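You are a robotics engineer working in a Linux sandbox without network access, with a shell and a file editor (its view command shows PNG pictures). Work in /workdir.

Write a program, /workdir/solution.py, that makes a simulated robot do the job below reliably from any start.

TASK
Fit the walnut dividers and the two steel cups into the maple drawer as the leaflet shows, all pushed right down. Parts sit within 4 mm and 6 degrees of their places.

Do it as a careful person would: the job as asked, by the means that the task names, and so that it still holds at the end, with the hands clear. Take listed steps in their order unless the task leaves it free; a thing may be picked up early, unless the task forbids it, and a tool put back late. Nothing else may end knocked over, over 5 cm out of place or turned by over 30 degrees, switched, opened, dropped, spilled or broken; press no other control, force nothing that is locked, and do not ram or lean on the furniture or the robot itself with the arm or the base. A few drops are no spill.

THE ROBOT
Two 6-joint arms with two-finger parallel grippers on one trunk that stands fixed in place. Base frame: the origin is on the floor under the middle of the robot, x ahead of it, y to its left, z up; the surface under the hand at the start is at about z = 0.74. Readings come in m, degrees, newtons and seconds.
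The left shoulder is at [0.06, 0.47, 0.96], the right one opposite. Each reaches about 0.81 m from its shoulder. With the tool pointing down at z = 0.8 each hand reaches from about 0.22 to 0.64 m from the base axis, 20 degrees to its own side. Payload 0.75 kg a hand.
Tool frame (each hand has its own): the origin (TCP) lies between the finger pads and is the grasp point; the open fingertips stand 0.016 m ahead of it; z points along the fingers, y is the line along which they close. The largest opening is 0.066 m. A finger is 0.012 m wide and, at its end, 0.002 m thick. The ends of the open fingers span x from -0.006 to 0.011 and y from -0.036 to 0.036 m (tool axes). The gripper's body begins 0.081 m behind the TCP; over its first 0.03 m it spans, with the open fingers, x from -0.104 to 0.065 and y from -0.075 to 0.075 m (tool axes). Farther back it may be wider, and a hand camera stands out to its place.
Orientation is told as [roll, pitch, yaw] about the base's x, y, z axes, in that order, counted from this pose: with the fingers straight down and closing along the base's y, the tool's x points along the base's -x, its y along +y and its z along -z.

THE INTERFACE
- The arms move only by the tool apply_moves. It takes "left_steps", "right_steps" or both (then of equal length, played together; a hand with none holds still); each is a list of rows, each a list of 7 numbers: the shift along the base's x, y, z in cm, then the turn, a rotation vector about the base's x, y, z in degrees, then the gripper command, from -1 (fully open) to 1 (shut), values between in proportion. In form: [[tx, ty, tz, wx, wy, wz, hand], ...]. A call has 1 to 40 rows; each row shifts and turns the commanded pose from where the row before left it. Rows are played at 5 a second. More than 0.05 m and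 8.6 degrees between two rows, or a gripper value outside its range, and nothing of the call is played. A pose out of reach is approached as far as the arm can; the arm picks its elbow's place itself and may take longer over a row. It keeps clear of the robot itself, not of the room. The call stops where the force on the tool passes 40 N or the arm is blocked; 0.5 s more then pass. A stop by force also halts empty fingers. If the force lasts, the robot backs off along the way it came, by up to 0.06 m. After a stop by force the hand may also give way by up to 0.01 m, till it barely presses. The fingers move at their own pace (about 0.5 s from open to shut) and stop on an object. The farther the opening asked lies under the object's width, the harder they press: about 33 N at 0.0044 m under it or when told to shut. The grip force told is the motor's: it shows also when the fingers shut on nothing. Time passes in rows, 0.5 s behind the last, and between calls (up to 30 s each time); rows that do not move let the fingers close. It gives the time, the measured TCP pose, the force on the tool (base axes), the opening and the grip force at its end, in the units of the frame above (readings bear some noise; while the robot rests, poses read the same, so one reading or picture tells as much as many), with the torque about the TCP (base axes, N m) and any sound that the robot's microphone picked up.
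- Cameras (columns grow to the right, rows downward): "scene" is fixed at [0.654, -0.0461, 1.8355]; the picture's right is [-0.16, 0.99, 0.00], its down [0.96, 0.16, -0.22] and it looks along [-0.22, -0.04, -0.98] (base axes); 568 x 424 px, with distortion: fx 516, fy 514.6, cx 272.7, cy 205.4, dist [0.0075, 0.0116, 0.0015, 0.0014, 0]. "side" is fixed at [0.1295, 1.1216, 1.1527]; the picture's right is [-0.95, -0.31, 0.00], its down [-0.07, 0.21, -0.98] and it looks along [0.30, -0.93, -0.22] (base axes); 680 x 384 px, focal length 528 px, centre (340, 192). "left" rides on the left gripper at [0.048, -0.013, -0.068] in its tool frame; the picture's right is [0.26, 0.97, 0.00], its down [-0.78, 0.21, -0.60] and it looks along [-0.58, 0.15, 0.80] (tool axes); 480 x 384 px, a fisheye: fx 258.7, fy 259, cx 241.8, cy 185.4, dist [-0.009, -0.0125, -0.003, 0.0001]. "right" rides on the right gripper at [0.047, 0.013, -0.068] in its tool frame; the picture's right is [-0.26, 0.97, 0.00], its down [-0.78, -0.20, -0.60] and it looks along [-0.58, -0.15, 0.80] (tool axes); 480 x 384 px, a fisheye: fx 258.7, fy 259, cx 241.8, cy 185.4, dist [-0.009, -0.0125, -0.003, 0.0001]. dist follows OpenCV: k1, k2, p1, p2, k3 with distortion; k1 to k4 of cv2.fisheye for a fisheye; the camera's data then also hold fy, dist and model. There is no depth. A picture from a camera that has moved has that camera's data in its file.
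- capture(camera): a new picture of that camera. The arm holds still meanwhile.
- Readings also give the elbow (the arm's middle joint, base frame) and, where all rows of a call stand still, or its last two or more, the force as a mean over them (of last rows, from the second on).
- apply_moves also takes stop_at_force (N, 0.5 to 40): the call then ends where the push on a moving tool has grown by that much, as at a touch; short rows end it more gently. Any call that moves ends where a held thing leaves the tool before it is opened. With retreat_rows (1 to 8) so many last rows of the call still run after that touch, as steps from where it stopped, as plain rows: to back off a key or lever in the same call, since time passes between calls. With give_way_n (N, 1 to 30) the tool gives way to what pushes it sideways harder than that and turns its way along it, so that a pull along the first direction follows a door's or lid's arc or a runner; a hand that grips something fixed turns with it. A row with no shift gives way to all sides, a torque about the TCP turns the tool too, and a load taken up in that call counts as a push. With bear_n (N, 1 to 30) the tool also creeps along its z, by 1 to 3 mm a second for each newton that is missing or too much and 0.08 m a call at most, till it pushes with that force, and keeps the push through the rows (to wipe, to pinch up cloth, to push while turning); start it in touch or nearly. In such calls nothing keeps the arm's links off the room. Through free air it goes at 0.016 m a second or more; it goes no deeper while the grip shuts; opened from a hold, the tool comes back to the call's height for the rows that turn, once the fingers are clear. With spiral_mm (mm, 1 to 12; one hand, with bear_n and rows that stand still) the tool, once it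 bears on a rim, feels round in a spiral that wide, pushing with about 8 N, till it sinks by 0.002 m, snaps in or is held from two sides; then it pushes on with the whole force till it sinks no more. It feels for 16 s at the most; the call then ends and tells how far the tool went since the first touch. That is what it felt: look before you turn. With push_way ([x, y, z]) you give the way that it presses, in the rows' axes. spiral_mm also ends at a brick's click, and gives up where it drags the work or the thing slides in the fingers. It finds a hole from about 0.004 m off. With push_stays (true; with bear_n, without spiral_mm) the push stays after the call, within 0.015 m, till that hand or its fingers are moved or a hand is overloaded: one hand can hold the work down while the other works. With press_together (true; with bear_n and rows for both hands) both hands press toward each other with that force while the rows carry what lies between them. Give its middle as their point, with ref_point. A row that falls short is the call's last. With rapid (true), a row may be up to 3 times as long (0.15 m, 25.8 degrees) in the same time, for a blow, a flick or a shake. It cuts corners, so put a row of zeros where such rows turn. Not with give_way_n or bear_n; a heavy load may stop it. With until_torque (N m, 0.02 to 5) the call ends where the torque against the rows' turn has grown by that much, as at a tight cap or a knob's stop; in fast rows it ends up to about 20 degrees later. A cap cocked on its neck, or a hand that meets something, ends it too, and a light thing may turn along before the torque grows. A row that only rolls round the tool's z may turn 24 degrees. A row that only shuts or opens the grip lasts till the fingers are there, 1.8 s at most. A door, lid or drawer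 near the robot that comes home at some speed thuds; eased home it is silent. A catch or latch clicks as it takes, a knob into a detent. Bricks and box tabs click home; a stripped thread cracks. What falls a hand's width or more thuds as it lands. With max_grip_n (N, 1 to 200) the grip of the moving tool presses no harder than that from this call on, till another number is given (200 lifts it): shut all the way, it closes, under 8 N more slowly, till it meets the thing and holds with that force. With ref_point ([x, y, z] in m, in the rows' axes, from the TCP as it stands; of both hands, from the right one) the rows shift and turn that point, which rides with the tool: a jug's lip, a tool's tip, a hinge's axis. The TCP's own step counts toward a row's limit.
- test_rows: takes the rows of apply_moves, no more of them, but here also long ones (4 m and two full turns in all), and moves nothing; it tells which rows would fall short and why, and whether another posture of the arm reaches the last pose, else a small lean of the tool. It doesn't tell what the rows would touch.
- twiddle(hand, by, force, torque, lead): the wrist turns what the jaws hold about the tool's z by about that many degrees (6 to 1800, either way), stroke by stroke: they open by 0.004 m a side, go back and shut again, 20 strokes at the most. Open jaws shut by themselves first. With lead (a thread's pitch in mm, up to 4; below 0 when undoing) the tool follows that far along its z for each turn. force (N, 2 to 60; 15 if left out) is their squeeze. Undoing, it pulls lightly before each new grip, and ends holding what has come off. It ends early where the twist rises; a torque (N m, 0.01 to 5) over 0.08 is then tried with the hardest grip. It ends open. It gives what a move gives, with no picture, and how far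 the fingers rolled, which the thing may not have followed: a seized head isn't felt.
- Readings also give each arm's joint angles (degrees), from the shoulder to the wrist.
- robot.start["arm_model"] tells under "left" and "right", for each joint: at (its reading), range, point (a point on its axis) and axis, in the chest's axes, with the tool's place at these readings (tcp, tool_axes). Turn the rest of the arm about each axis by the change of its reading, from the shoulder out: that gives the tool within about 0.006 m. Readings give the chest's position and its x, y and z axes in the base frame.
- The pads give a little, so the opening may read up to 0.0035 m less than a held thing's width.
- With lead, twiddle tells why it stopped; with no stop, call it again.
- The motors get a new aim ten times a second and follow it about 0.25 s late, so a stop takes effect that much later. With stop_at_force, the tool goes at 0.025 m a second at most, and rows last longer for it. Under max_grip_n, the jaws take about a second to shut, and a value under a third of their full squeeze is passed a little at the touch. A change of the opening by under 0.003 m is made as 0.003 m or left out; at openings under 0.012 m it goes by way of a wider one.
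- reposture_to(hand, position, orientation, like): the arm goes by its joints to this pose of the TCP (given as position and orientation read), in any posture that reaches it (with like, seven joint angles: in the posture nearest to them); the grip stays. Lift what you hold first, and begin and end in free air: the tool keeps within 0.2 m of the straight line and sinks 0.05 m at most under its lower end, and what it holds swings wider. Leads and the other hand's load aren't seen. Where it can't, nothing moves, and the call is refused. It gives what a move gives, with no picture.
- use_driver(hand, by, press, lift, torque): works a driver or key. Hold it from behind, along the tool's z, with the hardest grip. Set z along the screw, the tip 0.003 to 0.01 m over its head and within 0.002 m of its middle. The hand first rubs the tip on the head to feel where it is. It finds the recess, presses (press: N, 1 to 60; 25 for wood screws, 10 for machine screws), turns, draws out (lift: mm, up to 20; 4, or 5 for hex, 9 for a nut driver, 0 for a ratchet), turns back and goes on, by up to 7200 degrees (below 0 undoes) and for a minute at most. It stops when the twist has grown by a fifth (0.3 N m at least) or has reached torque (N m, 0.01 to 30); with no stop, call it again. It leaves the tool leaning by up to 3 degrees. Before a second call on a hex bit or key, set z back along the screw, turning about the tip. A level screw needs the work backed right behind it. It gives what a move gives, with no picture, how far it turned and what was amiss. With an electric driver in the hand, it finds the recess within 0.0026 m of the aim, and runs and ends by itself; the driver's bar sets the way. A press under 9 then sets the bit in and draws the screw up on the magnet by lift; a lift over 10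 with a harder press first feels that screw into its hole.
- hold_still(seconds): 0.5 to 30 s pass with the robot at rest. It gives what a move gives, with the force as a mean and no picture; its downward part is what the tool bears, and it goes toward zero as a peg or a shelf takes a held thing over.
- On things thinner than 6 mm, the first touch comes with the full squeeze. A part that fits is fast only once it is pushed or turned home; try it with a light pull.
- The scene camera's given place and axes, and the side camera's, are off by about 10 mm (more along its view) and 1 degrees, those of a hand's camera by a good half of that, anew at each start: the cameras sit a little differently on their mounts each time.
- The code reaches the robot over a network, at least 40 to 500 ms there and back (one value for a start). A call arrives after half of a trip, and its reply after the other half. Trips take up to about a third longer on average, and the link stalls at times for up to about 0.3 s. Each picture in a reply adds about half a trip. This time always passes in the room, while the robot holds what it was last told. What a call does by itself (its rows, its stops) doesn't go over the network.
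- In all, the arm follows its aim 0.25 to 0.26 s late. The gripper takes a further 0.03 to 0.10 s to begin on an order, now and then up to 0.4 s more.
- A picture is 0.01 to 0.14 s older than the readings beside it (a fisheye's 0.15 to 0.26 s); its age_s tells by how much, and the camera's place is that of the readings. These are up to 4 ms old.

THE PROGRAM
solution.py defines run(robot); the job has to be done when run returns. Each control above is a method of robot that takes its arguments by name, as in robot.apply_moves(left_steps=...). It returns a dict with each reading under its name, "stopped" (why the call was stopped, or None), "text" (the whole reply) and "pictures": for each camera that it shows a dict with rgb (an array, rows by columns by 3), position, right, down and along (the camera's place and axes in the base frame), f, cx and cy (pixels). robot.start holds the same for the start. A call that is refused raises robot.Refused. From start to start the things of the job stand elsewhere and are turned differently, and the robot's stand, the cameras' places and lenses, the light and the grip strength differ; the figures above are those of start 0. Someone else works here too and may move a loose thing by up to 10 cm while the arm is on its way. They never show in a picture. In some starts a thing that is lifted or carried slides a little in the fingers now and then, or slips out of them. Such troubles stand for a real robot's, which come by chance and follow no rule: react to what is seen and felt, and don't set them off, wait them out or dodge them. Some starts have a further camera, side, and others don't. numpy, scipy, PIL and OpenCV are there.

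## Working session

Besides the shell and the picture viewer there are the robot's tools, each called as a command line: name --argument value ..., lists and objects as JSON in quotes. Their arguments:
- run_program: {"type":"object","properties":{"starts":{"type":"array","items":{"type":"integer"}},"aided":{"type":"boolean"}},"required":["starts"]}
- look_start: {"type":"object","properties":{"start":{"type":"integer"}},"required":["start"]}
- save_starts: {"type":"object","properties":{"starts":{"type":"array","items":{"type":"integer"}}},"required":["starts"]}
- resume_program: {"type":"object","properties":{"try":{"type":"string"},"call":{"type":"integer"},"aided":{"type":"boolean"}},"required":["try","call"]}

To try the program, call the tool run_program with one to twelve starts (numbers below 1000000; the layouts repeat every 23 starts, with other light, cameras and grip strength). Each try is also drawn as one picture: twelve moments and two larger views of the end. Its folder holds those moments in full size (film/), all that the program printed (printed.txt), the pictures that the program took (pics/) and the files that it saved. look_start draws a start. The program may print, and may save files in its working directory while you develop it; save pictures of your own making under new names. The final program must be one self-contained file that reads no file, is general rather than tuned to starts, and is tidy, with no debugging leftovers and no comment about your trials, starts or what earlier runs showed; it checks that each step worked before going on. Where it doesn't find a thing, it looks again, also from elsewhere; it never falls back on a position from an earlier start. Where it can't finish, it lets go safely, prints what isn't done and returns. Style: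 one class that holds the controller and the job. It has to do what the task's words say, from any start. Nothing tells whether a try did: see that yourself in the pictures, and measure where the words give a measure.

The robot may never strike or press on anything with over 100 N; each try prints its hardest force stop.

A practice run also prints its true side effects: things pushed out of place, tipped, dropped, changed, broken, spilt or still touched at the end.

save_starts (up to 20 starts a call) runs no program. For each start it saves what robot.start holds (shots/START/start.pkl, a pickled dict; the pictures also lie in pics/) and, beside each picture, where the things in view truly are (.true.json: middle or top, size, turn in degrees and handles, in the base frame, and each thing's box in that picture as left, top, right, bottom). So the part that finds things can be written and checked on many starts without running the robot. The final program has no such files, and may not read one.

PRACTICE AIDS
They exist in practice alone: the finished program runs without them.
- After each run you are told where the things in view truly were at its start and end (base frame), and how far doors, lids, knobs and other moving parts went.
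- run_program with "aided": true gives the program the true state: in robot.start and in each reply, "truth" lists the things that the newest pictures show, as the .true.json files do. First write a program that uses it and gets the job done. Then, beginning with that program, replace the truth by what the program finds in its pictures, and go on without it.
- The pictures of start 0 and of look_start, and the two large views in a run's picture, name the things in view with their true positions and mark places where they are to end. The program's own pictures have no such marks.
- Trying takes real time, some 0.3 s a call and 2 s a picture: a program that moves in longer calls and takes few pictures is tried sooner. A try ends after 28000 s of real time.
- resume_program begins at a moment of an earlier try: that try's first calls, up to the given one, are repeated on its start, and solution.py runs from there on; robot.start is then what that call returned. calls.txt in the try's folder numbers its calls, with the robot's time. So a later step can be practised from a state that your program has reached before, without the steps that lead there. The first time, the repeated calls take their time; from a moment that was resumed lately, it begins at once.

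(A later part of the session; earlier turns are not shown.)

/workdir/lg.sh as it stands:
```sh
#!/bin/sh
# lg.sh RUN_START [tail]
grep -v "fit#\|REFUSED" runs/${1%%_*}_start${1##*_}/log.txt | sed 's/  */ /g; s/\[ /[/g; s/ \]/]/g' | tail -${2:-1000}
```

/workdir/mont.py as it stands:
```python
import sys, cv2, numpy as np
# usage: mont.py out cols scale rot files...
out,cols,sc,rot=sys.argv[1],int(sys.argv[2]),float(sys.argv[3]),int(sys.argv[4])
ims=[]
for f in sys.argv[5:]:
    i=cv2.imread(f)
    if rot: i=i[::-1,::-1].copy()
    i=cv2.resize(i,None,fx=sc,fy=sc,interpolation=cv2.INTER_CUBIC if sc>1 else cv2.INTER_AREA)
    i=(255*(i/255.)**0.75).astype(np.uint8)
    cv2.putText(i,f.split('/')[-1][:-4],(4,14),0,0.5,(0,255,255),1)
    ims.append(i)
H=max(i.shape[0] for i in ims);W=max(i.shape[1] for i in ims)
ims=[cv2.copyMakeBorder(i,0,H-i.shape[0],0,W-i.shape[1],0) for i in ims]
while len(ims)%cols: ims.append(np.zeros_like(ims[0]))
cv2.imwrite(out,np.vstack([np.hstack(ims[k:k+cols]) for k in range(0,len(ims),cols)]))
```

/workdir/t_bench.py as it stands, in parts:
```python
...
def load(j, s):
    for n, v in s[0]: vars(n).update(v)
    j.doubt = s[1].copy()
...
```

```bash
cd /workdir; tail -32 runs/012_start49/log.txt | sed 's/  */ /g'; echo; ./lg.sh 012_53 24;  tail -22 runs/012_start53/log.txt | sed 's/  */ /g'; cat ov2.py
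```

```text
 fit#125 right cross 0.93 [-0. 0. -0. 0. 0. -0.]
[128 253s] wiggle0 cross [ 1.3 0.8 38.1] [ 1.3 -0.4 38.5] F [-1.4 0.2 3. ] inhand [-1.2 -0.4 -0.9 0.4 0. 0.5]
 fit#126 left drawer+long 0.93 [ 0.1 0.1 0.1 0. -0. 0. ]
 fit#127 right drawer+long 0.85 [ 0.1 -0.1 0.1 0. -0. 0. ]
 fit#128 left cross 0.95 [-0. -0.1 -0. -0.1 -0.1 -0. ]
 fit#129 right cross 0.85 [-0.1 0. -0. 0. 0. -0. ]
[131 255s] down cross [-0. 0.1 25.8] [-0. -0.9 24.5] F [-0.9 -0.3 1.3] inhand [-1.1 -0.4 -0.9 0.4 -0.1 0.6]
 fit#130 left drawer+long 0.96 [ 0. 0.1 -0. -0. 0. 0. ]
 fit#131 right drawer+long 0.83 [-0.1 -0.3 0.3 -0. 0. 0. ]
 fit#132 left cross 0.95 [ 0. -0.1 0.5 -0.1 0.1 -0. ]
 fit#133 right cross 0.68 [ 0.4 0. -0. 0. 0. -0.1]
[134 264s] wiggle0 cross [-0.1 0.1 9.6] [-0.1 -1. 8.6] F [-2.5 -2.8 -0.2] inhand [-1.5 -0.4 -1.3 0.5 0.1 0.7]
 fit#134 left drawer+long 0.96 [ 0.4 0. 0.1 -0. 0. -0. ]
 fit#135 right drawer+long 0.84 [ 0.1 -0.3 -0. -0. 0. 0. ]
 fit#136 left cross 0.92 [ 0.1 -0.1 0.2 -0.1 0.4 -0. ]
 fit#137 right cross 0.74 [-0. 0. -0.1 -0. -0. -0. ]
[137 266s] down cross [1.2 1.1 0.4] [ 1.2 -0.3 -0.6] F [-3.9 -3.4 13. ] inhand [-1.5 -0.4 -1.4 0.7 0.4 0.7]
 fit#138 left drawer+long 0.95 [-0.1 -0.1 0. -0. 0. -0.1]
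 fit#139 right drawer+long 0.90 [-0.1 0.3 -0.3 0. -0. 0.1]
 fit#140 left cross 0.94 [ 0. -0.2 0.1 -0.5 0. 0. ]
 fit#141 right cross 0.84 [ 0. 0.1 0. -0. -0. -0. ]
[141 270s] seated cross [ 0. -0.2 -0.2] [ 0. -0.2 -0.3] F [ 1.1 0.7 -1.8] inhand 
[141 270s] PLAN cross pick cost 4.6 right at=80,0 w=7 lean=-22 cam=-1 left at=-10,0 w=7 lean=23 cam=-1 lift 0 [-91.6 0. ]
 fit#142 right cross 0.79 [-0.7 0.1 0.1 0.1 0.1 -0.3]
 fit#143 right cross 0.93 [-0. -0.1 0.4 0. 0. 0.1]
 fit#144 right cross 0.88 [0.2 0.1 0.2 0.1 0. 0. ]
 STOPPED 151 stopped in row 5 (right hand): the held thing left the tool; the commanded pose is now the measured one
[151 284s] SETBACK the right arm was stopped: stopped in row 5 (right hand): the held thing left the tool; the commanded pose is now the measured one
 fit#145 right cross 0.00 [-0. 0. -0. -0. 0. 0.]
 fit#146 right cross 0.00 [-0.1 0. -0.1 -0. 0.2 0. ]
 fit#147 right cross 0.00 [ 2.1 0.1 -0.5 0. 0.5 -0. ]
 REFUSED right cross

[342 720s] down short [-0.3 0.2 0.] [-0.3 0.2 0.2] F [-3.3 5. 5.4] inhand [0.9 -0.2 -1.6 0.1 -0.3 0.3]
[346 725s] seated short [-0.2 0.2 -0.1] [-0.2 0.2 -0.3] F [0.2 0.2 -2.] inhand 
[346 725s] PLAN cup pick cost 1.0 left at=0,26 w=1 lean=-0 cam=+1 lift 5 [-123.3 -83.4]
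[356 749s] PLAN cup held cost 1.0 left at=-2,27 w=1 lean=-1 cam=+1 lift 5 [-123.3 -83.4]
[363 770s] hover cup [-0.1 1. 80.7] [-0.1 0.7 80.4] F [-0.5 0. 0.] inhand [2.3 -0.2 -4.1 0.6 0.6 0.2]
[366 773s] hover cup [0.1 1.1 68.9] [0.1 1.1 68.6] F [-0.4 -0.6 0.5] inhand [2.3 -0.2 -4.4 0.6 0.5 0.2]
[369 783s] wiggle0 cup [-1.6 1.2 56.] [-1.6 1.2 55.7] F [-0.7 2. -0.6] inhand [2.2 -0.3 -4. 0.6 0.6 0.2]
[372 793s] wiggle0 cup [-0.5 -0. 40.3] [-0.5 -0.2 40.1] F [-0.6 1.3 -0.4] inhand [2.1 -0.3 -4.2 0.6 0.4 0.3]
[375 796s] down cup [0.1 -1.2 17.] [0.1 -1.6 16.9] F [0.4 -0.1 0.3] inhand [1.9 -0.2 -4.3 0.7 0.3 0.3]
[378 800s] down cup [-0. -0.1 5.4] [-0. -0.3 5.2] F [-1.2 2.2 0.6] inhand [2. -0.3 -4.6 0.7 0.2 0.3]
[382 804s] seated cup [-0. 0.2 -0.8] [-0. 0.2 -0.8] F [0.2 -0.6 -2.3] inhand 
[382 804s] PLAN cup pick cost 3.1 left at=0,26 w=1 lean=38 cam=-1 lift 5 [123.3 -83.4]
[385 816s] SETBACK the steel cup is not where it should be
locate cup scene True [0.04, 0.04, 0.03, 0.02] [634.7 -208. 776.] 87
[390 833s] PLAN cup pick cost 1.6 right at=-26,5 w=1 lean=-22 cam=-1 lift 5 [123.3 -83.4]
[396 852s] SETBACK the steel cup is not where it should be
[400 864s] PLAN cup pick cost 1.6 right at=-26,5 w=1 lean=-22 cam=-1 lift 5 [123.3 -83.4]
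[403 878s] SETBACK the steel cup is not where it should be
[406 889s] PLAN cup pick cost 1.6 right at=-26,5 w=1 lean=-22 cam=-1 lift 5 [123.3 -83.4]
[409 903s] SETBACK the steel cup is not where it should be
[412 913s] PLAN cup pick cost 1.6 right at=-26,5 w=1 lean=-22 cam=-1 lift 5 [123.3 -83.4]
[415 928s] SETBACK the steel cup is not where it should be
[418 938s] PLAN cup pick cost 1.6 right at=-26,5 w=1 lean=-22 cam=-1 lift 5 [123.3 -83.4]
[421 952s] SETBACK the steel cup is not where it should be
 fit#440 scene cup 0.66 [-0.2 -0.1 -0. -0. 0. 0. ]
[406 889s] PLAN cup pick cost 1.6 right at=-26,5 w=1 lean=-22 cam=-1 lift 5 [123.3 -83.4]
 fit#441 right cup 0.28 [ 7.3 -0.9 2.2 -0.1 -1.1 1.7]
 fit#442 right cup 0.31 [ 8. -0.5 -1.9 0. -0.8 3.2]
 REFUSED right cup
[409 903s] SETBACK the steel cup is not where it should be
 fit#443 scene drawer+long 0.90 [-0. 0. -0.1 0. -0. -0. ]
 fit#444 scene cup 0.64 [-0.2 0.1 -0. -0. 0. -0.3]
 fit#445 scene cup 0.66 [-0.1 0.1 -0. -0. 0. -0.2]
[412 913s] PLAN cup pick cost 1.6 right at=-26,5 w=1 lean=-22 cam=-1 lift 5 [123.3 -83.4]
 fit#446 right cup 0.24 [ 5.6 0.3 -15.4 -0.6 -0.4 1.7]
 fit#447 right cup 0.35 [ 4.1 0.7 -19.3 0. 0.3 4.4]
 REFUSED right cup
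[415 928s] SETBACK the steel cup is not where it should be
 fit#448 scene drawer+long 0.90 [-0. 0. -0. 0. -0. -0.]
 fit#449 scene cup 0.58 [-0.6 0.3 -0. 0. 0. -1.3]
 fit#450 scene cup 0.58 [-1.1 0.5 -0. 0. 0. -2.6]
[418 938s] PLAN cup pick cost 1.6 right at=-26,5 w=1 lean=-22 cam=-1 lift 5 [123.3 -83.4]
 fit#451 right cup 0.52 [ -6.4 3.8 -65.9 -1.9 2.6 4.3]
 fit#452 right cup 0.52 [ -6.2 3.7 -64.3 -1.7 2.7 4.8]
 REFUSED right cup
[421 952s] SETBACK the steel cup is not where it should be
"""ov2.py RUN:fit[b|r|a] ... : overlays from several runs"""
from ov import *
import solution; solution.VERBOSE = False; solution.LOG[0] = open('/dev/null', 'w')
ims = []; cache = {}; scale = float(os.environ.get('S', 1.3))
for arg in sys.argv[1:]:
    r, i = arg.split(':'); flags = i.lstrip('0123456789'); i = int(i[:len(i) - len(flags)])
    run = 'runs/' + r.replace('_', '_start'); snaps = cache.setdefault(run, None) or pickle.load(open(run + '/snaps.pkl', 'rb'))[0]; cache[run] = snaps
    j, shot, bodies, f = restore(run, snaps, i)
    if 'b' not in flags and 'r' not in flags: (j.confirm(shot, bodies[0] if len(bodies) == 1 or bodies[0].kind == 'drawer' else bodies[0].parent) if 'c' in flags else j.fit(shot, bodies))
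    im = draw(j, shot, [j.drawer] + j.parts if 'a' in flags else bodies, scale, 'r' not in flags)
    cv2.putText(im, f'{arg} {os.path.basename(f)}', (5, 15), 0, .5, (255, 255, 0)); ims.append(im)
sheet(ims, int(os.environ.get('C', 3)), 'tmp/ov.png')
```

```bash
cd /workdir; grep -n "" runs/012_start46/log.txt | sed 's/  */ /g' | sed -n '/331 748s\] PLAN/,$p' | cut -c1-110 | head -75; grep -n "" runs/012_start53/log.txt | sed 's/  */ /g' | sed -n '/382 804s\] PLAN/,/396 852s/p' | cut -c1-110; head -14 runs/012_start53/log.txt; cat ov.py
```

```text
417:[331 748s] PLAN short pick cost 6.9 left at=-20,0 w=7 lean=38 cam=-1 right at=15,0 w=7 lean=-30 cam=-1 lif
418: fit#336 left short 0.55 [ 2.2 -1.3 -0. -0.3 -0. -0.2]
419: fit#337 left short 0.56 [ 2.2 -1.4 -0. -0.4 -0. -0.3]
420: fit#338 left short 0.56 [ 2.2 -1.4 -0. -0.5 0. -0.3]
421: REFUSED left short
422:[334 762s] SETBACK the short divider is not where it should be
423: fit#339 scene drawer+long 0.92 [-0.1 0.9 -0.2 -0. 0.1 -0. ]
424: fit#340 scene short 0.84 [-0.2 0.6 0. 0.3 0. -0.2]
425: fit#341 scene cup 0.69 [-0.1 -0.3 -0. 0. -0. 0.8]
426: fit#342 scene cup 0.71 [-0. -0.6 -0. 0. -0. 2. ]
427: fit#343 scene cup 0.54 [ 0. 0. -0. -0. 0. -0.2]
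428: fit#344 scene cup 0.53 [ 2.1 0.6 -0. -0. -0. -2.4]
429:[338 779s] PLAN short pick cost 6.9 left at=-20,0 w=7 lean=38 cam=-1 right at=15,0 w=7 lean=-30 cam=-1 lif
430: fit#345 left short 0.58 [ 2. -1.9 -0.1 -0.6 0. -0.1]
431: fit#346 left short 0.59 [ 2.1 -1.9 -0.2 -0.7 0. -0.1]
432: fit#347 left short 0.59 [ 2.1 -1.9 -0.2 -0.7 0. -0.1]
433: REFUSED left short
434:[341 792s] SETBACK the short divider is not where it should be
435: fit#348 scene drawer+long 0.92 [-0. -0. -0. -0. 0. -0.]
436: fit#349 scene short 0.84 [-0.1 0. -0. 0. -0. -0.1]
437: fit#350 scene cup 0.69 [-0. -0.2 -0. 0. -0. 0.7]
438: fit#351 scene cup 0.76 [ 0.1 -0.3 -0. 0. -0. 0.9]
439: fit#352 scene cup 0.61 [-0.1 -0. -0. -0. 0. -0.1]
440: fit#353 scene cup 0.53 [ 2.1 0.5 -0. -0. -0. -2.2]
441:[344 803s] PLAN short pick cost 6.9 left at=-20,0 w=7 lean=38 cam=-1 right at=15,0 w=7 lean=-30 cam=-1 lif
442: fit#354 left short 0.59 [ 2.8 -1.5 -0.5 -0.4 0. -0.1]
443: fit#355 left short 0.64 [ 2.8 -1.6 -0.6 -0.6 0. -0.1]
444: fit#356 left short 0.65 [ 2.8 -1.6 -0.5 -0.7 0. -0.1]
445: REFUSED left short
446:[347 816s] SETBACK the short divider is not where it should be
447: fit#357 scene drawer+long 0.92 [-0. -0. -0. -0. 0. -0.]
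448: fit#358 scene short 0.84 [ 0. -0. -0. 0. -0. -0.]
449: fit#359 scene cup 0.73 [-0. -0.2 -0. 0. -0. 0.2]
450: fit#360 scene cup 0.78 [ 1.2 -0.7 -0. -0. -0. 0.3]
451: fit#361 scene cup 0.59 [-0. -0.1 -0. -0. 0. -0.3]
452: fit#362 scene cup 0.58 [ 2.1 0.5 -0. -0. -0. -1.9]
453:[350 827s] PLAN short pick cost 6.9 left at=-20,0 w=7 lean=38 cam=-1 right at=15,0 w=7 lean=-30 cam=-1 lif
454: fit#363 left short 0.73 [ 2.7 -1.4 -0.5 -0.4 0. 0.1]
455: fit#364 left short 0.74 [ 3.4 -1.3 -1.6 -0.7 0.1 0.1]
456: fit#365 left short 0.60 [ 2.7 -1.6 -0.6 -0.9 0. 0. ]
457: fit#366 left short 0.63 [-1.3 -1. 1.9 -0.5 -0. -0.1]
458: fit#367 left short 0.65 [-1.2 -1. 1.8 -0.5 0.2 -0. ]
459: fit#368 left short 0.68 [-1.2 -1. 1.8 -0.5 0.2 -0.1]
460: fit#369 left short 0.76 [-0. 0.1 -0.2 -0. 0. 0. ]
461: fit#370 left short 0.76 [-0.1 0.1 -0.1 -0. 0. -0. ]
462: fit#371 left short 0.76 [-0. 0.1 -0.2 -0. -0. -0. ]
463: fit#372 left short 0.76 [ 0.6 -0.1 -0.1 -0.1 -0.6 0.1]
464: fit#373 left short 0.80 [ 0.7 -0. -0.2 -0. -1.4 0. ]
465: fit#374 left short 0.78 [ 0.6 -0.1 -0.1 0. -1.9 0. ]
466:[360 848s] PLAN short held cost 6.2 left at=-19,0 w=7 lean=37 cam=-1 right at=15,0 w=7 lean=-30 cam=-1 lif
467: fit#375 right short 0.69 [ 0.4 -4.7 6.1 0.1 -0.5 -0. ]
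468: fit#376 right short 0.73 [ 1.1 -5.3 12.8 1.2 -1.3 0.1]
469: fit#377 right short 0.70 [ 0.3 -4.5 5.9 0.3 -0.4 0.3]
470: fit#378 right short 0.71 [ 0.2 -0. 0.1 -0.1 0.1 0.2]
471: fit#379 right short 0.75 [-0. -0.5 -1.1 1.5 -0.1 0.2]
472: fit#380 right short 0.75 [ 0.4 2.3 -2.8 1.5 -0.4 0.2]
473: fit#381 right short 0.48 [ 0.1 0.6 -0.7 0.3 0. 0.1]
474: fit#382 right short 0.53 [ 0.2 0.8 -0.7 -0.2 0.1 0.1]
475: fit#383 right short 0.58 [ 1.8 -1.7 -19. 4.9 -1.4 0.6]
476: REFUSED right short
477:[370 876s] SETBACK the short divider is not where it should be
478: fit#384 left short 0.76 [-0.1 -0.2 -0.5 -0.3 0.1 0. ]
479: fit#385 left short 0.76 [-0.1 -0.2 -0.5 -0.4 0.1 0. ]
480: fit#386 left short 0.76 [-0.1 -0.2 -0.5 -0.5 0.1 0. ]
481: fit#387 scene drawer+long 0.89 [-0. 0. 0. -0. 0. -0.]
482: fit#388 scene cup 0.66 [-0.6 0. -0. 0. 0. 0.2]
483: fit#389 scene cup 0.74 [-1.1 -0.1 0. 0. -0. 0.2]
484: fit#390 scene cup 0.54 [ 0.3 0.1 -0. -0. 0. 0.1]
485: fit#391 scene cup 0.58 [ 2.2 0.6 -0. -0. -0. -1.8]
486:[375 889s] PLAN short held cost 6.2 left at=-20,0 w=7 lean=37 cam=-1 right at=15,0 w=7 lean=-30 cam=-1 lif
487: fit#392 right short 0.60 [-0.7 -0.6 2.2 -0.4 0. 0.1]
488: fit#393 right short 0.60 [-0.8 -0.3 1.8 -0.5 0.2 -0.1]
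489: fit#394 right short 0.61 [ 5.8 -5. 7.4 8.1 -0.7 -0.5]
490: REFUSED right short
491:[379 903s] SETBACK the short divider is not where it should be
518:[382 804s] PLAN cup pick cost 3.1 left at=0,26 w=1 lean=38 cam=-1 lift 5 [123.3 -83.4]
519: fit#420 left cup 0.44 [-3. -2.7 -3.2 0.1 0.3 -0.8]
520: fit#421 left cup 0.43 [-3.2 -2.4 -3. 0.1 0.3 -1.1]
521: REFUSED left cup
522:[385 816s] SETBACK the steel cup is not where it should be
523: fit#422 scene drawer+long 0.90 [-0.7 0.3 -0.5 0. -0. -0.1]
524: fit#423 scene cup 0.51 [-0.1 -3.2 -0. -0. 0. -0.3]
525: fit#424 scene cup 0.45 [-0.1 -3.3 -0. -0. 0. -0.4]
526: REFUSED scene cup
527: fit#425 scene cup 0.42 [-4.6 0.2 0. 0. 0. -1.2]
528: fit#426 scene cup 0.60 [ 4.7 -4. -0. 0. -0. 1.5]
529: fit#427 scene cup 0.53 [ 1.5 -1.3 -0.1 -0. 0. 0.4]
530: fit#428 scene cup 0.65 [ 3.9 -0.3 -0.1 0. 0. -0.1]
531:locate cup scene True [0.04, 0.04, 0.03, 0.02] [ 634.7 -208. 776. ] 87
532:[390 833s] PLAN cup pick cost 1.6 right at=-26,5 w=1 lean=-22 cam=-1 lift 5 [123.3 -83.4]
533: fit#429 right cup 0.56 [ -7.5 -3. -10. -1.2 1.2 3.2]
534: fit#430 right cup 0.64 [-5.6 -3. -4.8 -0.8 0.8 4.9]
535: fit#431 right cup 0.22 [ 0.1 -0.5 0. 0.3 0.1 0.3]
536: fit#432 right cup 0.30 [-2.2 -0.5 -0.1 0.3 0. 3.1]
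537: REFUSED right cup
538:[396 852s] SETBACK the steel cup is not where it should be
    fit#0 scene drawer 0.98 [-10.    4.  -16.1  -0.3   0.3  -1.5]
locate drawer scene True [0.43, 0.28, 0.25, 0.24] [401.1  12.7 740. ] -93
    fit#1 scene long 0.91 [ 1.3  0.5  0.4 -0.3 -0.   0.1]
locate long rest scene True [0.62, 0.48, 0.35, 0.34] [ 433.4 -332.8  740. ] -4
    fit#2 scene medium 0.89 [ 0.6  0.4  0.5  0.3 -0.   1.3]
locate short rest scene True [0.64, 0.51] [393.8 299.4 740. ] -7
locate leaflet scene True [0.07, 0.07, 0.07, 0.06] [777. -15. 740.] 0
    fit#3 scene cup 0.70 [ 1.7 -2.1 -0.2 -0.   0.  -0.8]
locate cup scene True [0.09] [587.4 283.1 776. ] 84
    fit#4 scene cup 0.53 [-6.8 -4.9 -0.4 -0.   0.1 -0.3]
    fit#5 scene cup 0.60 [ 4.8 -3.8 -0.1  0.  -0.   0.3]
    fit#6 scene cup 0.43 [1.8 1.6 0.  0.  0.  0.5]
locate cup scene True [0.05, 0.04, 0.03] [666.4 211.2 776. ] -0
    fit#7 left drawer 0.98 [ 15.1 -32.7   4.5  -1.3  -0.8   0.5]
"""ov.py RUN fit# fit# ... [-s scale] [-c cols] [-r] : overlays of the estimate after each fit (state before next fit if same picture, else refit)"""
import sys, pickle, json, glob, os, importlib.util
import numpy as np, cv2
from PIL import Image
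import solution as S
from solution import *
def load_pic(run, n):
    fs = sorted(f for f in glob.glob(f'{run}/pics/*.png') if not os.path.basename(f).startswith('000'))
    return fs[n - 1]
def pic(f):
    d = json.load(open(f[:-4] + '.json')); d['rgb'] = np.array(Image.open(f).convert('RGB')); return d
def restore(run, snaps, i):
    sn = pickle.loads(snaps[i])
    j = S.DrawerFitter.__new__(S.Dev); j.shapes = make_shapes(); j.snaps = []; j.moves = []
    j.nodes = [Record(**n) for n in sn['nodes']]; j.doubt = sn['doubt'].astype(float); j.doubt = (j.doubt + j.doubt.T) / 2
    w, V = np.linalg.eigh(j.doubt); j.doubt = (V * np.maximum(w, 1e-14)) @ V.T
    for n in j.nodes:
        n.parent = None if n.parent is None else j.nodes[n.parent]; n.shape = j.shapes.get(n.kind)
    j.arms = [n for n in j.nodes if n.kind == 'hand']
    for a in j.arms:
        a.camera = [n for n in j.nodes if n.parent is a and n.kind == 'camera'][0]
        a.held = ([n for n in j.nodes if n.parent is a and n.kind != 'camera'] + [None])[0]
    j.drawer = ([n for n in j.nodes if n.kind == 'drawer'] + [None])[0]; j.parts = [n for n in j.nodes if n.kind in PART_SIZES]
    j.robot = Record(pics=0, calls=0); j.refresh()
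    cam = j.nodes[sn['cam']]
    f = load_pic(run, sn['pic']) if sn['pic'] else f'{run}/pics/000_{cam.name}.png'
    return j, j.shoot(cam, pic(f)), [j.nodes[b] for b in sn['bodies']], f
def draw(j, shot, bodies, scale=2, lines=True, gamma=0.7):
    im = cv2.resize((255 * (shot.picture['rgb'] / 255.) ** gamma).astype('u1'), None, fx=scale, fy=scale, interpolation=cv2.INTER_CUBIC)
    if lines:
        e = j.outline(shot, bodies, 5)
        if len(e.pixels):
            _, st, ex, hid = j.candidates(shot, e, 3); ok = ((st > .25) & (abs(ex) < 1)).any(1)
            for p, o, h in zip(e.pixels, ok, hid):
                cv2.circle(im, tuple(np.round(((p + .5) * scale - .5) * 16).astype(int)), 14, (0, 255, 0) if o else (0, 120, 255) if h < .5 else (255, 0, 0), -1, cv2.LINE_AA, 4)
    return im[::-1, ::-1].copy() if shot.camera.parent else im
def sheet(ims, cols, out):
    h = max(i.shape[0] for i in ims); w = max(i.shape[1] for i in ims); rows = -(-len(ims) // cols)
    o = np.zeros((rows * h, cols * w, 3), 'u1')
    for k, i in enumerate(ims): o[k // cols * h:k // cols * h + i.shape[0], k % cols * w:k % cols * w + i.shape[1]] = i
    Image.fromarray(o).save(out)
if __name__ == '__main__':
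    import argparse
    ap = argparse.ArgumentParser(); ap.add_argument('run'); ap.add_argument('fits', nargs='+', type=int); ap.add_argument('-s', type=float, default=2); ap.add_argument('-c', type=int, default=2)
    ap.add_argument('-r', action='store_true'); ap.add_argument('-b', action='store_true'); ap.add_argument('-a', action='store_true'); a = ap.parse_args()
    run = glob.glob(f'runs/{a.run}*')[0]; snaps = pickle.load(open(run + '/snaps.pkl', 'rb'))[0]; ims = []
    for i in a.fits:
        j, shot, bodies, f = restore(run, snaps, i)
        if not a.b and not a.r: j.fit(shot, bodies, 0.001)
        im = draw(j, shot, [j.drawer] + j.parts if a.a else bodies, a.s, not a.r)
        cv2.putText(im, f'#{i} {os.path.basename(f)}', (5, 15), 0, .5, (255, 255, 0)); ims.append(im)
    sheet(ims, a.c, 'tmp/ov.png')
```

View /workdir/runs/012_start49/film.png

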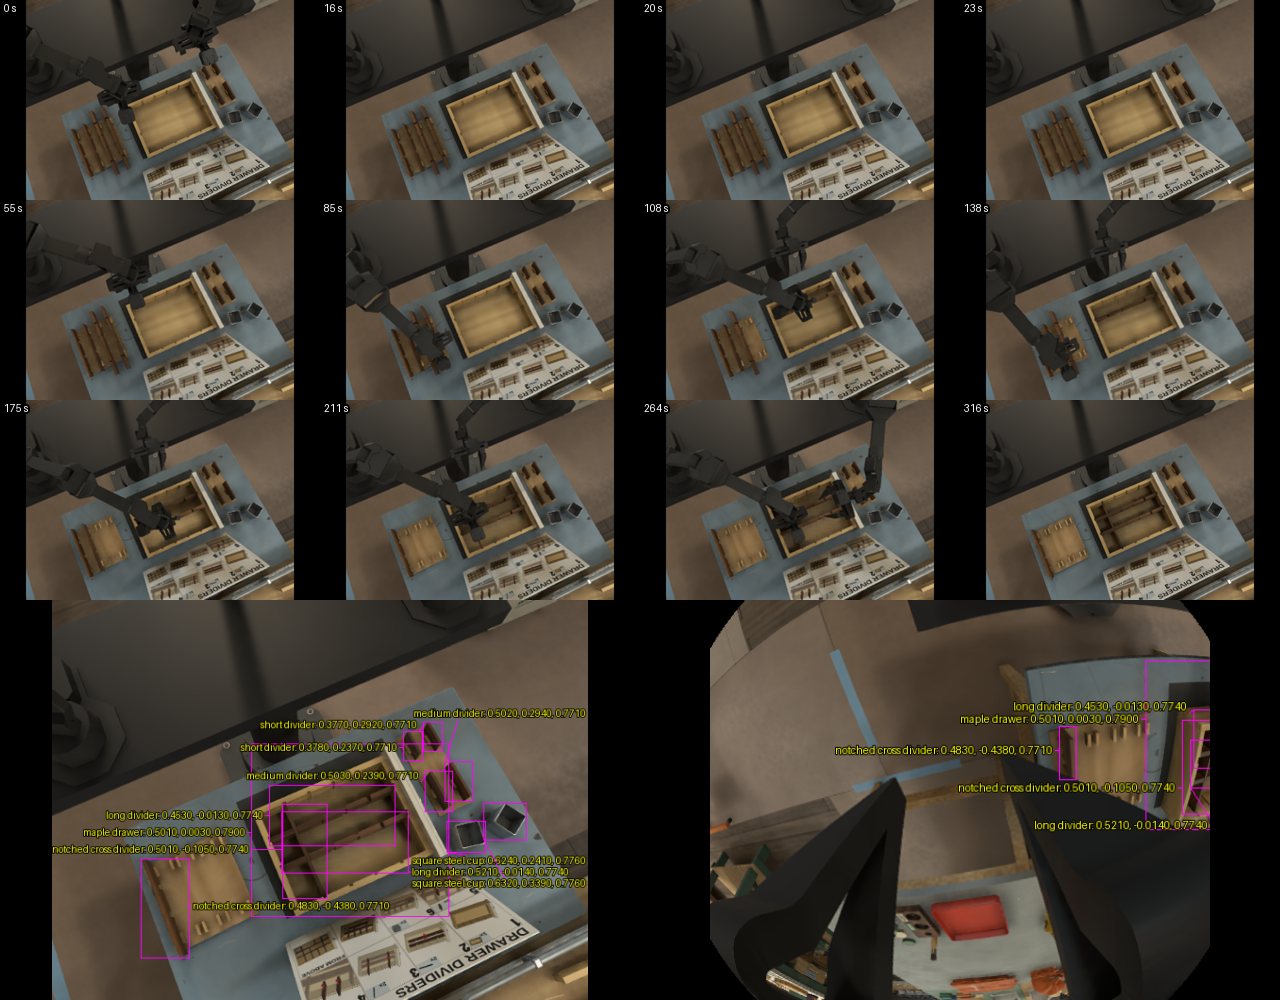

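```bash
cd /workdir; export OMP_NUM_THREADS=1 OPENBLAS_NUM_THREADS=1; S=1.25 python3 ov2.py 012_46:336 012_46:381 012_46:392 012_53:420 012_53:423 012_49:144; tail -14 runs/012_start49/calls.txt | cut -c1-260
```

```text
145 278.9 s apply_moves
146 279.0 s capture
147 280.3 s apply_moves
148 280.4 s capture
149 281.6 s apply_moves
150 283.0 s apply_moves
151 284.4 s apply_moves
152 293.0 s apply_moves
153 293.1 s capture
154 302.4 s apply_moves
155 305.2 s apply_moves
156 306.4 s apply_moves
157 308.2 s apply_moves
158 316.0 s apply_moves
```

View /workdir/tmp/ov.png

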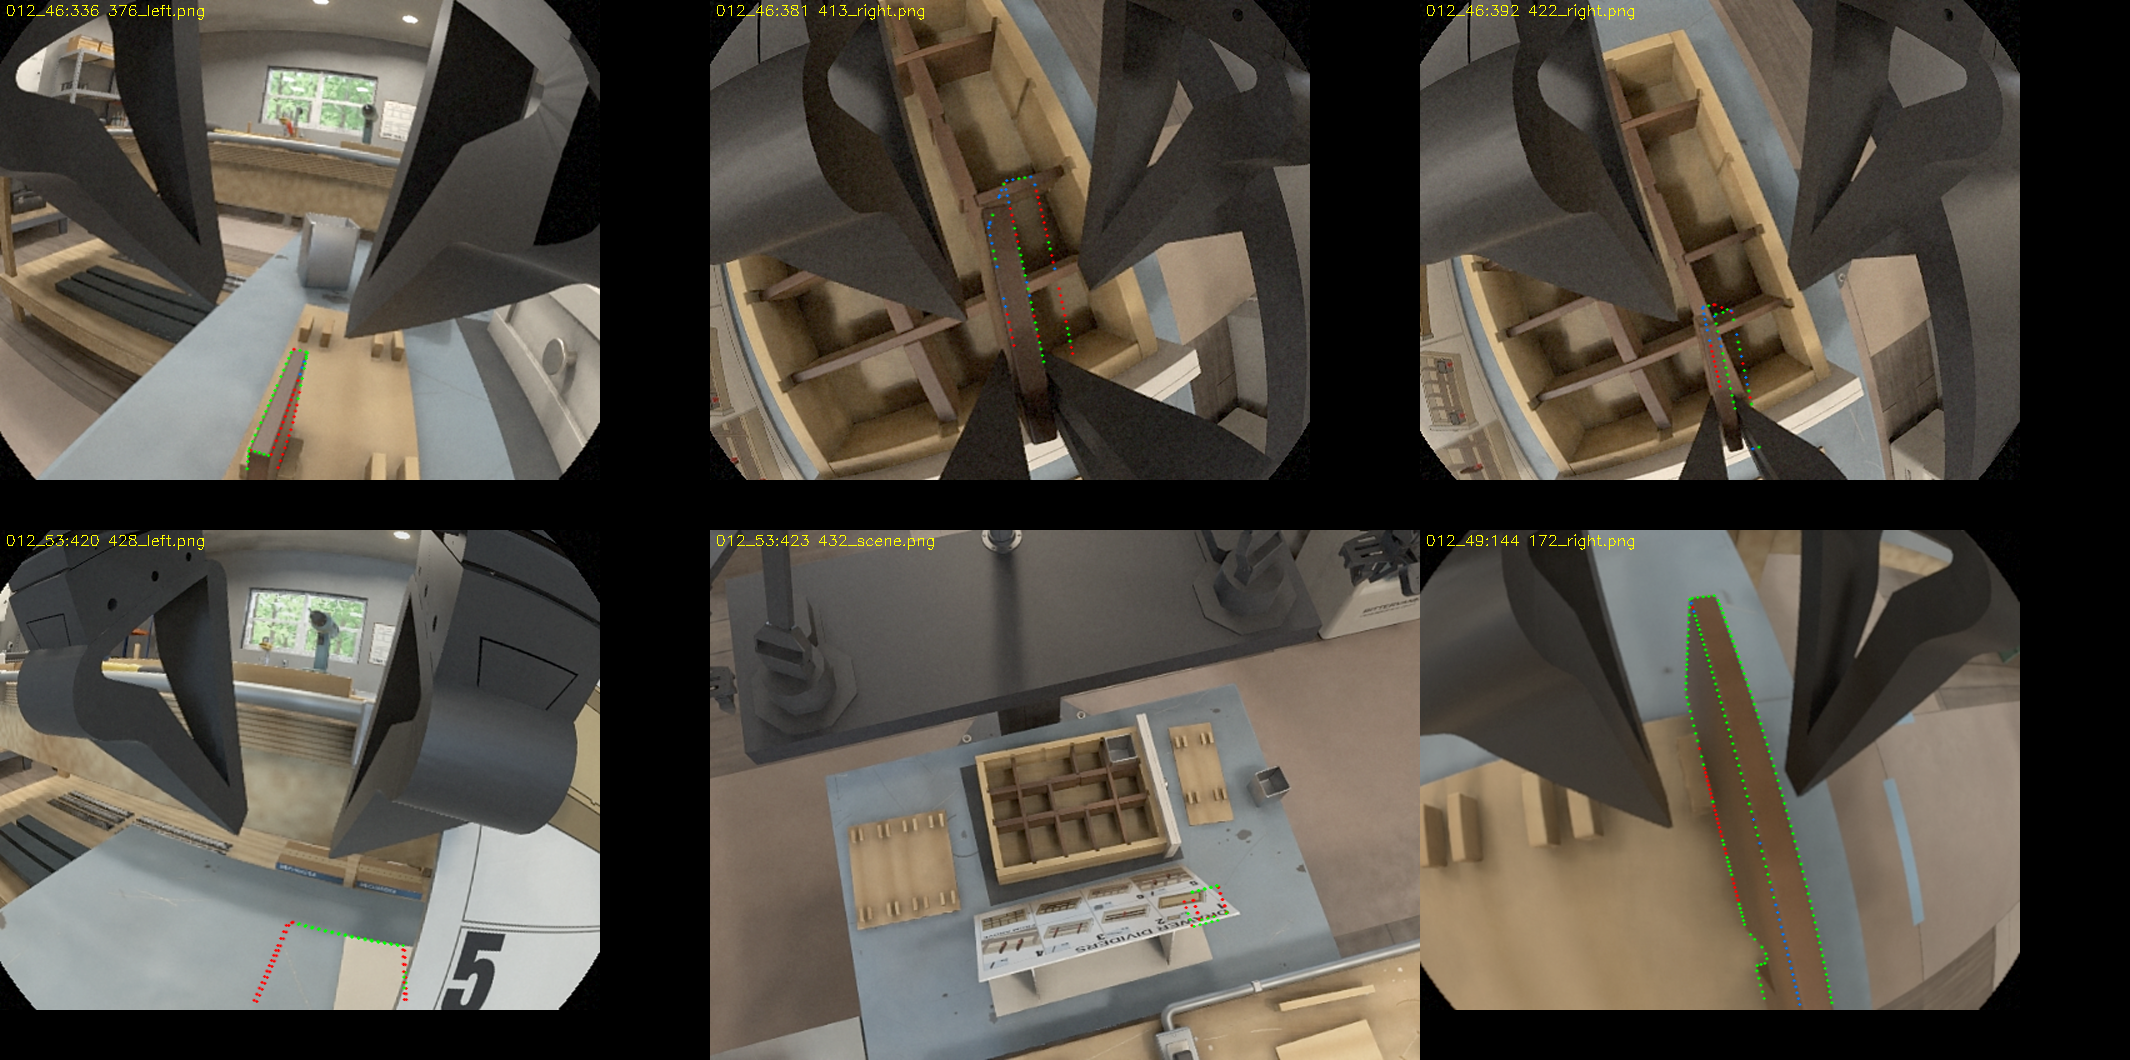

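```bash
cd /workdir; for r in runs/01[12]_start*; do grep "PLAN.*pick" $r/log.txt | sed 's/  */ /g; s/^[^P]*PLAN //; s/cost [0-9.]* //; s/ \[.*//; s/pick //; s/w=[0-9]* //g; s/cam=//g;s/lean=//g;s/at=//g' | awk -v r=${r##*start} '{print r": "$0}'; done | grep "cross\|long" | awk '{k=$1; $1=""; a[k]=a[k]" |"$0} END{for(k in a) print k a[k]}' | sort | sed 's/left/L/g; s/right/R/g; s/ lift / h/g;s/,0 / /g'; grep -B6 -A12 SETBACK runs/012_start51/log.txt | sed 's/  */ /g' | cut -c1-120; grep -h "locate leaflet" runs/01[12]*/log.txt | sed 's/  */ /g'; cat t_find.py
```

```text
23: | long R 0 0 -1 h0 | long R 0 15 -1 h0 | cross R -20 0 -1 h0 | cross R -10 15 -1 h0
25: | long R 0 7 -1 h0 | long R 0 -22 -1 h0 | cross R -20 0 -1 h0 | cross R -70 15 -1 h0
29: | long R 10 -22 -1 h0 | long R -20 30 -1 h0 | cross R -20 -15 -1 h0 | cross R -20 -7 -1 h0
34: | long R -20 30 -1 h0 | long R -20 37 +1 L 20,-0 -30 +1 h0 | cross R 50 -15 -1 h0 | cross R -70 7 +1 L 50 -15 -1 h0
46: | long R 0 0 -1 h0 | long R 0 15 -1 h0 | cross R -20 0 -1 h0 | cross R -10 15 -1 h0
47: | long R -10 23 -1 h0 | long R -20 30 -1 h0 | cross R -10 15 +1 h0 | cross R -70 15 +1 L 50 -7 -1 h0
49: | long R 0 -22 -1 h0 | long R 10 -22 -1 h0 | cross R -10 7 -1 h0 | cross R 80 -22 -1 L -10 23 -1 h0
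50: | long R 10 -22 -1 h0 | long R -20 30 -1 h0 | cross R -10 7 +1 h0 | cross R 70 -30 -1 L -10 15 +1 h0
51: | long R 0 -15 -1 h0 | long R 0 -22 -1 h0 | cross R -10 7 +1 h0 | cross R 70 -30 -1 L -10 15 +1 h0
53: | long R 0 -7 -1 h0 | long R 0 -15 -1 h0 | cross R -20 -7 -1 h0 | cross R 70 -30 -1 L -10 15 +1 h0
54: | long R 0 -15 -1 h0 | long R 10 -22 -1 h0 | cross R -10 7 +1 h0 | cross R 70 -30 -1 L -10 15 +1 h0
[340 761s] PLAN cup pick cost 1.0 left at=-26,0 w=1 lean=-0 cam=+1 lift 5 [-123.3 -83.4]
 fit#359 left cup 0.75 [ 0.6 -1.4 0.7 0. -0.1 -3.4]
 fit#360 left cup 0.77 [ 0.9 -1.4 -0.6 0. 0. -3.7]
 fit#361 left cup 0.17 [ 0.1 0.5 -0.8 -0.1 0.1 -0. ]
 fit#362 left cup 0.25 [-1.1 0.4 -0.1 -0. 0. 4.3]
 REFUSED left cup
[345 780s] SETBACK the steel cup is not where it should be
 fit#363 scene drawer+long 0.91 [-0.5 0.3 0.1 0. 0. 0.1]
 fit#364 scene cup 0.63 [ 0.7 1. 0. 0. -0. 0.4]
 fit#365 scene cup 0.68 [-0.1 0.3 0. 0. -0. 0. ]
 fit#366 scene cup 0.12 [-1.7 0.3 -0.1 -0. 0. 0.6]
 fit#367 scene cup 0.15 [-2.3 0.1 -0. -0. 0. 0.9]
 REFUSED scene cup
 fit#368 scene cup 0.55 [ 5.4 -1.2 0.3 0. -0. 0.1]
 fit#369 scene cup 0.21 [-2.7 0.4 -0.2 -0. 0. 0.5]
locate cup scene True [0.05, 0.03] [638.5 409.8 776. ] 5
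[350 797s] PLAN cup pick cost 1.0 left at=0,26 w=1 lean=-0 cam=+1 lift 5 [-123.3 -83.4]
 fit#370 left cup 0.77 [ 2.1 -2. -1. -0.5 0.1 -0.1]
 fit#371 left cup 0.77 [ 2.1 -2. -1. -0.5 0.1 -0.1]
locate leaflet scene True [0.1599999964237213, 0.11999999731779099, 0.10000000149011612, 0.10000000149011612] [762. -69. 740.] -4
locate leaflet scene True [0.09000000357627869, 0.05999999865889549] [ 777. -114. 740.] 0
locate leaflet scene True [0.07999999821186066, 0.05000000074505806, 0.05000000074505806, 0.03999999910593033] [693. 90. 740.] 0
locate leaflet scene True [0.1899999976158142, 0.14000000059604645, 0.12999999523162842, 0.10999999940395355] [750. 6. 740.] 0
locate leaflet scene True [0.13, 0.1, 0.08, 0.08] [768. -51. 740.] -4
locate leaflet scene True [0.21, 0.17, 0.14, 0.14] [738. 39. 740.] 4
locate leaflet scene True [0.19, 0.14, 0.12, 0.11] [765. -27. 740.] 0
locate leaflet scene True [0.17, 0.13, 0.12, 0.1] [750. -96. 740.] -4
locate leaflet scene True [0.08, 0.05, 0.05, 0.04] [708. 42. 740.] 4
locate leaflet scene True [0.07, 0.06, 0.06, 0.05] [279. 201. 740.] 0
locate leaflet scene True [0.07, 0.07, 0.07, 0.06] [777. -15. 740.] 0
locate leaflet scene True [0.04, 0.04, 0.03, 0.03] [696. -3. 740.] 4
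import pickle, json, sys, time, numpy as np, io, contextlib
from solution import *
import solution; solution.VERBOSE = False
for s in [int(a) for a in sys.argv[1:]] or range(23):
    st = pickle.load(open(f'shots/{s}/start.pkl','rb')); th = json.load(open(f'shots/{s}/pics/000_scene.true.json'))['things']
    for c in ('left', 'right'): th += [t for t in json.load(open(f'shots/{s}/pics/000_{c}.true.json'))['things'] if t['centre'] not in [u['centre'] for u in th]]
    j = Dev(Record(start=st)); shot = j.shoot(j.scene, st['pictures']['scene']); j.outline_table(shot)
    P = {}
    for t in th: P.setdefault(KIND.get(t['name']), []).append(shift(*t['centre'][:2], TABLE) @ turn(z=t['yaw'] * DEG))
    out = []; t0 = time.time()
    for kind in ('drawer', 'long rest', 'short rest', 'leaflet', 'cup', 'cup'):
        thing = j.add(kind, None, shift(z=-1), 0, 0)
        if kind == 'drawer': j.drawer = thing
        if kind == 'cup': j.parts.append(thing)
        if kind in RESTS: j.parts += [j.add(k, thing, shift(x * MM, y * MM, 31 * MM), (1, .4, .2), (.5, .1, .2)) for k, x, y in RESTS[kind][1]]
        j.last_scores = []; n = len(j.snaps); j.last_note = ''
        with contextlib.redirect_stdout(io.StringIO()): ok = j.locate(thing, shot)
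        T = [p @ (shift(.018) if kind == 'drawer' else np.eye(4) if kind == 'cup' else turn(z=np.pi / 2)) for p in P.get(kind, [])]
        o = kind[:2] + ':' + ('%.2f' % j.last_scores[0] if j.last_scores else '') + ' ' + j.last_note
        if not ok: o += ' LOST'
        elif T:
            p = thing.pose; t = min(T, key=lambda t: np.linalg.norm(t[:2, 3] - p[:2, 3])); tw = twist_between(t, p); yaw = tw[5] / DEG
            if kind == 'cup': yaw = (yaw + 45) % 90 - 45
            o += '(%.0f %.0f %.0f)' % (*tw[:2] / MM, yaw)
        else: o += '[%.2f %.2f]' % tuple(thing.pose[:2, 3])
        out.append(o)
    for arm in j.arms:
        sh = j.shoot(arm.camera, st['pictures'][arm.name]); j.calibrate(arm.camera, [sh])
        out.append(arm.name[0] + ':%.2f' % j.fit(sh, [j.drawer]))
    print(s, '%.0fs' % (time.time() - t0), ' '.join(out), flush=True)
```

save_starts --starts '[100,101,102,103,104,105,106,107,108,109,110,111,112,113,114,115,116,117,118,119]'

```text
shots/100: start.pkl, pics/000_scene.true.json, pics/000_right.true.json, pics/000_left.true.json, pics/000_side.true.json
shots/101: start.pkl, pics/000_scene.true.json, pics/000_right.true.json, pics/000_left.true.json, pics/000_side.true.json
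shots/102: start.pkl, pics/000_scene.true.json, pics/000_right.true.json, pics/000_left.true.json, pics/000_side.true.json
shots/103: start.pkl, pics/000_scene.true.json, pics/000_right.true.json, pics/000_left.true.json, pics/000_side.true.json
shots/104: start.pkl, pics/000_scene.true.json, pics/000_right.true.json, pics/000_left.true.json, pics/000_side.true.json
shots/105: start.pkl, pics/000_scene.true.json, pics/000_right.true.json, pics/000_left.true.json, pics/000_side.true.json
shots/106: start.pkl, pics/000_scene.true.json, pics/000_right.true.json, pics/000_left.true.json, pics/000_side.true.json
shots/107: start.pkl, pics/000_scene.true.json, pics/000_right.true.json, pics/000_left.true.json, pics/000_side.true.json
shots/108: start.pkl, pics/000_scene.true.json, pics/000_right.true.json, pics/000_left.true.json, pics/000_side.true.json
shots/109: start.pkl, pics/000_scene.true.json, pics/000_right.true.json, pics/000_left.true.json, pics/000_side.true.json
shots/110: start.pkl, pics/000_scene.true.json, pics/000_right.true.json, pics/000_left.true.json, pics/000_side.true.json
shots/111: start.pkl, pics/000_scene.true.json, pics/000_right.true.json, pics/000_left.true.json, pics/000_side.true.json
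shots/112: start.pkl, pics/000_scene.true.json, pics/000_right.true.json, pics/000_left.true.json, pics/000_side.true.json
shots/113: start.pkl, pics/000_scene.true.json, pics/000_right.true.json, pics/000_left.true.json, pics/000_side.true.json
shots/114: start.pkl, pics/000_scene.true.json, pics/000_right.true.json, pics/000_left.true.json, pics/000_side.true.json
shots/115: start.pkl, pics/000_scene.true.json, pics/000_right.true.json, pics/000_left.true.json, pics/000_side.true.json
shots/116: start.pkl, pics/000_scene.true.json, pics/000_right.true.json, pics/000_left.true.json, pics/000_side.true.json
shots/117: start.pkl, pics/000_scene.true.json, pics/000_right.true.json, pics/000_left.true.json, pics/000_side.true.json
shots/118: start.pkl, pics/000_scene.true.json, pics/000_right.true.json, pics/000_left.true.json, pics/000_side.true.json
shots/119: start.pkl, pics/000_scene.true.json, pics/000_right.true.json, pics/000_left.true.json, pics/000_side.true.json
```

save_starts --starts '[120,121,122,123,124,125,126,127,128,129,130,131,132,133,134,135,136,137,138,139]'

```text
shots/120: start.pkl, pics/000_scene.true.json, pics/000_right.true.json, pics/000_left.true.json, pics/000_side.true.json
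shots/121: start.pkl, pics/000_scene.true.json, pics/000_right.true.json, pics/000_left.true.json, pics/000_side.true.json
shots/122: start.pkl, pics/000_scene.true.json, pics/000_right.true.json, pics/000_left.true.json, pics/000_side.true.json
shots/123: start.pkl, pics/000_scene.true.json, pics/000_right.true.json, pics/000_left.true.json, pics/000_side.true.json
shots/124: start.pkl, pics/000_scene.true.json, pics/000_right.true.json, pics/000_left.true.json, pics/000_side.true.json
shots/125: start.pkl, pics/000_scene.true.json, pics/000_right.true.json, pics/000_left.true.json, pics/000_side.true.json
shots/126: start.pkl, pics/000_scene.true.json, pics/000_right.true.json, pics/000_left.true.json, pics/000_side.true.json
shots/127: start.pkl, pics/000_scene.true.json, pics/000_right.true.json, pics/000_left.true.json, pics/000_side.true.json
shots/128: start.pkl, pics/000_scene.true.json, pics/000_right.true.json, pics/000_left.true.json, pics/000_side.true.json
shots/129: start.pkl, pics/000_scene.true.json, pics/000_right.true.json, pics/000_left.true.json, pics/000_side.true.json
shots/130: start.pkl, pics/000_scene.true.json, pics/000_right.true.json, pics/000_left.true.json, pics/000_side.true.json
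shots/131: start.pkl, pics/000_scene.true.json, pics/000_right.true.json, pics/000_left.true.json, pics/000_side.true.json
shots/132: start.pkl, pics/000_scene.true.json, pics/000_right.true.json, pics/000_left.true.json, pics/000_side.true.json
shots/133: start.pkl, pics/000_scene.true.json, pics/000_right.true.json, pics/000_left.true.json, pics/000_side.true.json
shots/134: start.pkl, pics/000_scene.true.json, pics/000_right.true.json, pics/000_left.true.json, pics/000_side.true.json
shots/135: start.pkl, pics/000_scene.true.json, pics/000_right.true.json, pics/000_left.true.json, pics/000_side.true.json
shots/136: start.pkl, pics/000_scene.true.json, pics/000_right.true.json, pics/000_left.true.json, pics/000_side.true.json
shots/137: start.pkl, pics/000_scene.true.json, pics/000_right.true.json, pics/000_left.true.json, pics/000_side.true.json
shots/138: start.pkl, pics/000_scene.true.json, pics/000_right.true.json, pics/000_left.true.json, pics/000_side.true.json
shots/139: start.pkl, pics/000_scene.true.json, pics/000_right.true.json, pics/000_left.true.json, pics/000_side.true.json
```

```bash
cd /workdir; cat > tmp/lf.py <<'E'
import json,glob,numpy as np
L={}
for s in list(range(23))+list(range(100,140)):
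    for f in glob.glob(f'shots/{s}/pics/*.true.json'):
        for t in json.load(open(f))['things']:
            L.setdefault(s%23,{}).setdefault(t['name'],{})[tuple(t['centre'])]=t
for l in sorted(L):
    d=list(L[l]['maple drawer'].values())[0]; f=list(L[l].get('drawer leaflet',{0:None}).values())[0]
    print(l, np.round(d['centre'][:2],2), f and (np.round(np.subtract(f['centre'],d['centre'])[:2],3).tolist(), round(f['yaw'])), [np.round(c[:2],2).tolist() for c in L[l]['square steel cup']])
print(f, {n for l in L for n in L[l]})
E
python3 tmp/lf.py; python3 mont.py tmp/m.png 4 0.8 0 runs/012_start52/pics/*_scene.png shots/{109,110,111,113,115,120,122,125,128,130}/pics/000_scene.png 2>&1 | tail -1; ls runs/012_start52/pics/*scene.png
```

```text
0 [ 0.47 -0.07] ([0.293, -0.006], -93) [[0.62, 0.2], [0.64, 0.3]]
1 [0.44 0.09] ([0.314, -0.055], -87) [[0.6, 0.34], [0.68, 0.47]]
2 [ 0.49 -0.04] None [[0.73, 0.17], [0.68, 0.26], [0.73, 0.17], [0.68, 0.26]]
3 [0.5 0. ] None [[0.62, 0.24], [0.63, 0.34]]
4 [0.47 0.06] ([0.286, -0.163], -95) [[0.59, 0.3], [0.68, 0.29], [0.59, 0.3], [0.68, 0.29]]
5 [0.39 0.06] None [[0.57, 0.3], [0.56, 0.4]]
6 [0.42 0.04] ([0.283, 0.04], -89) [[0.56, 0.29], [0.62, 0.38]]
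7 [0.42 0.01] ([0.259, -0.038], -90) [[0.6, 0.26], [0.48, 0.39]]
8 [0.46 0.  ] ([0.255, -0.021], -90) [[0.56, 0.31], [0.47, 0.38], [0.56, 0.31]]
9 [ 0.44 -0.01] ([0.296, 0.002], -89) [[0.68, 0.29], [0.51, 0.36]]
10 [ 0.44 -0.06] None [[0.62, 0.19], [0.68, 0.3]]
11 [0.47 0.05] ([0.277, -0.04], -91) [[0.65, 0.3], [0.61, 0.42]]
12 [0.48 0.1 ] None [[0.6, 0.43], [0.74, 0.39]]
13 [0.54 0.03] None [[0.65, 0.3], [0.66, 0.4]]
14 [0.42 0.  ] ([0.285, -0.036], -88) [[0.66, 0.24], [0.65, 0.36]]
15 [0.48 0.03] None [[0.6, 0.28], [0.64, 0.39], [0.6, 0.28]]
16 [0.44 0.04] ([0.316, 0.007], -93) [[0.62, 0.31], [0.71, 0.35]]
17 [ 0.44 -0.09] ([0.271, -0.009], -91) [[0.56, 0.17], [0.65, 0.19]]
18 [ 0.39 -0.04] ([0.331, -0.046], -91) [[0.59, 0.26], [0.47, 0.32]]
19 [ 0.45 -0.06] None [[0.74, 0.21], [0.63, 0.22]]
20 [0.41 0.  ] ([0.293, -0.013], -89) [[0.56, 0.28], [0.47, 0.37]]
21 [ 0.41 -0.06] ([0.303, -0.015], -88) [[0.62, 0.19], [0.6, 0.28], [0.62, 0.19]]
22 [ 0.52 -0.04] None [[0.73, 0.28], [0.64, 0.34]]
None {'square steel cup', 'short divider', 'maple drawer', 'medium divider', 'long divider rest', 'notched cross divider', 'drawer leaflet', 'short divider rest', 'long divider'}
runs/012_start52/pics/000_scene.png
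runs/012_start52/pics/006_scene.png
runs/012_start52/pics/007_scene.png
runs/012_start52/pics/008_scene.png
runs/012_start52/pics/009_scene.png
runs/012_start52/pics/010_scene.png
runs/012_start52/pics/011_scene.png
runs/012_start52/pics/012_scene.png
```

```bash
cd /workdir; python3 mont.py tmp/m.png 4 0.8 0 runs/012_start52/pics/006_scene.png runs/012_start53/pics/006_scene.png runs/012_start54/pics/006_scene.png shots/{102,104,105,111,114,120,117,107,118}/pics/000_scene.png 2>&1 | tail -1
```

```text
(no output)
```

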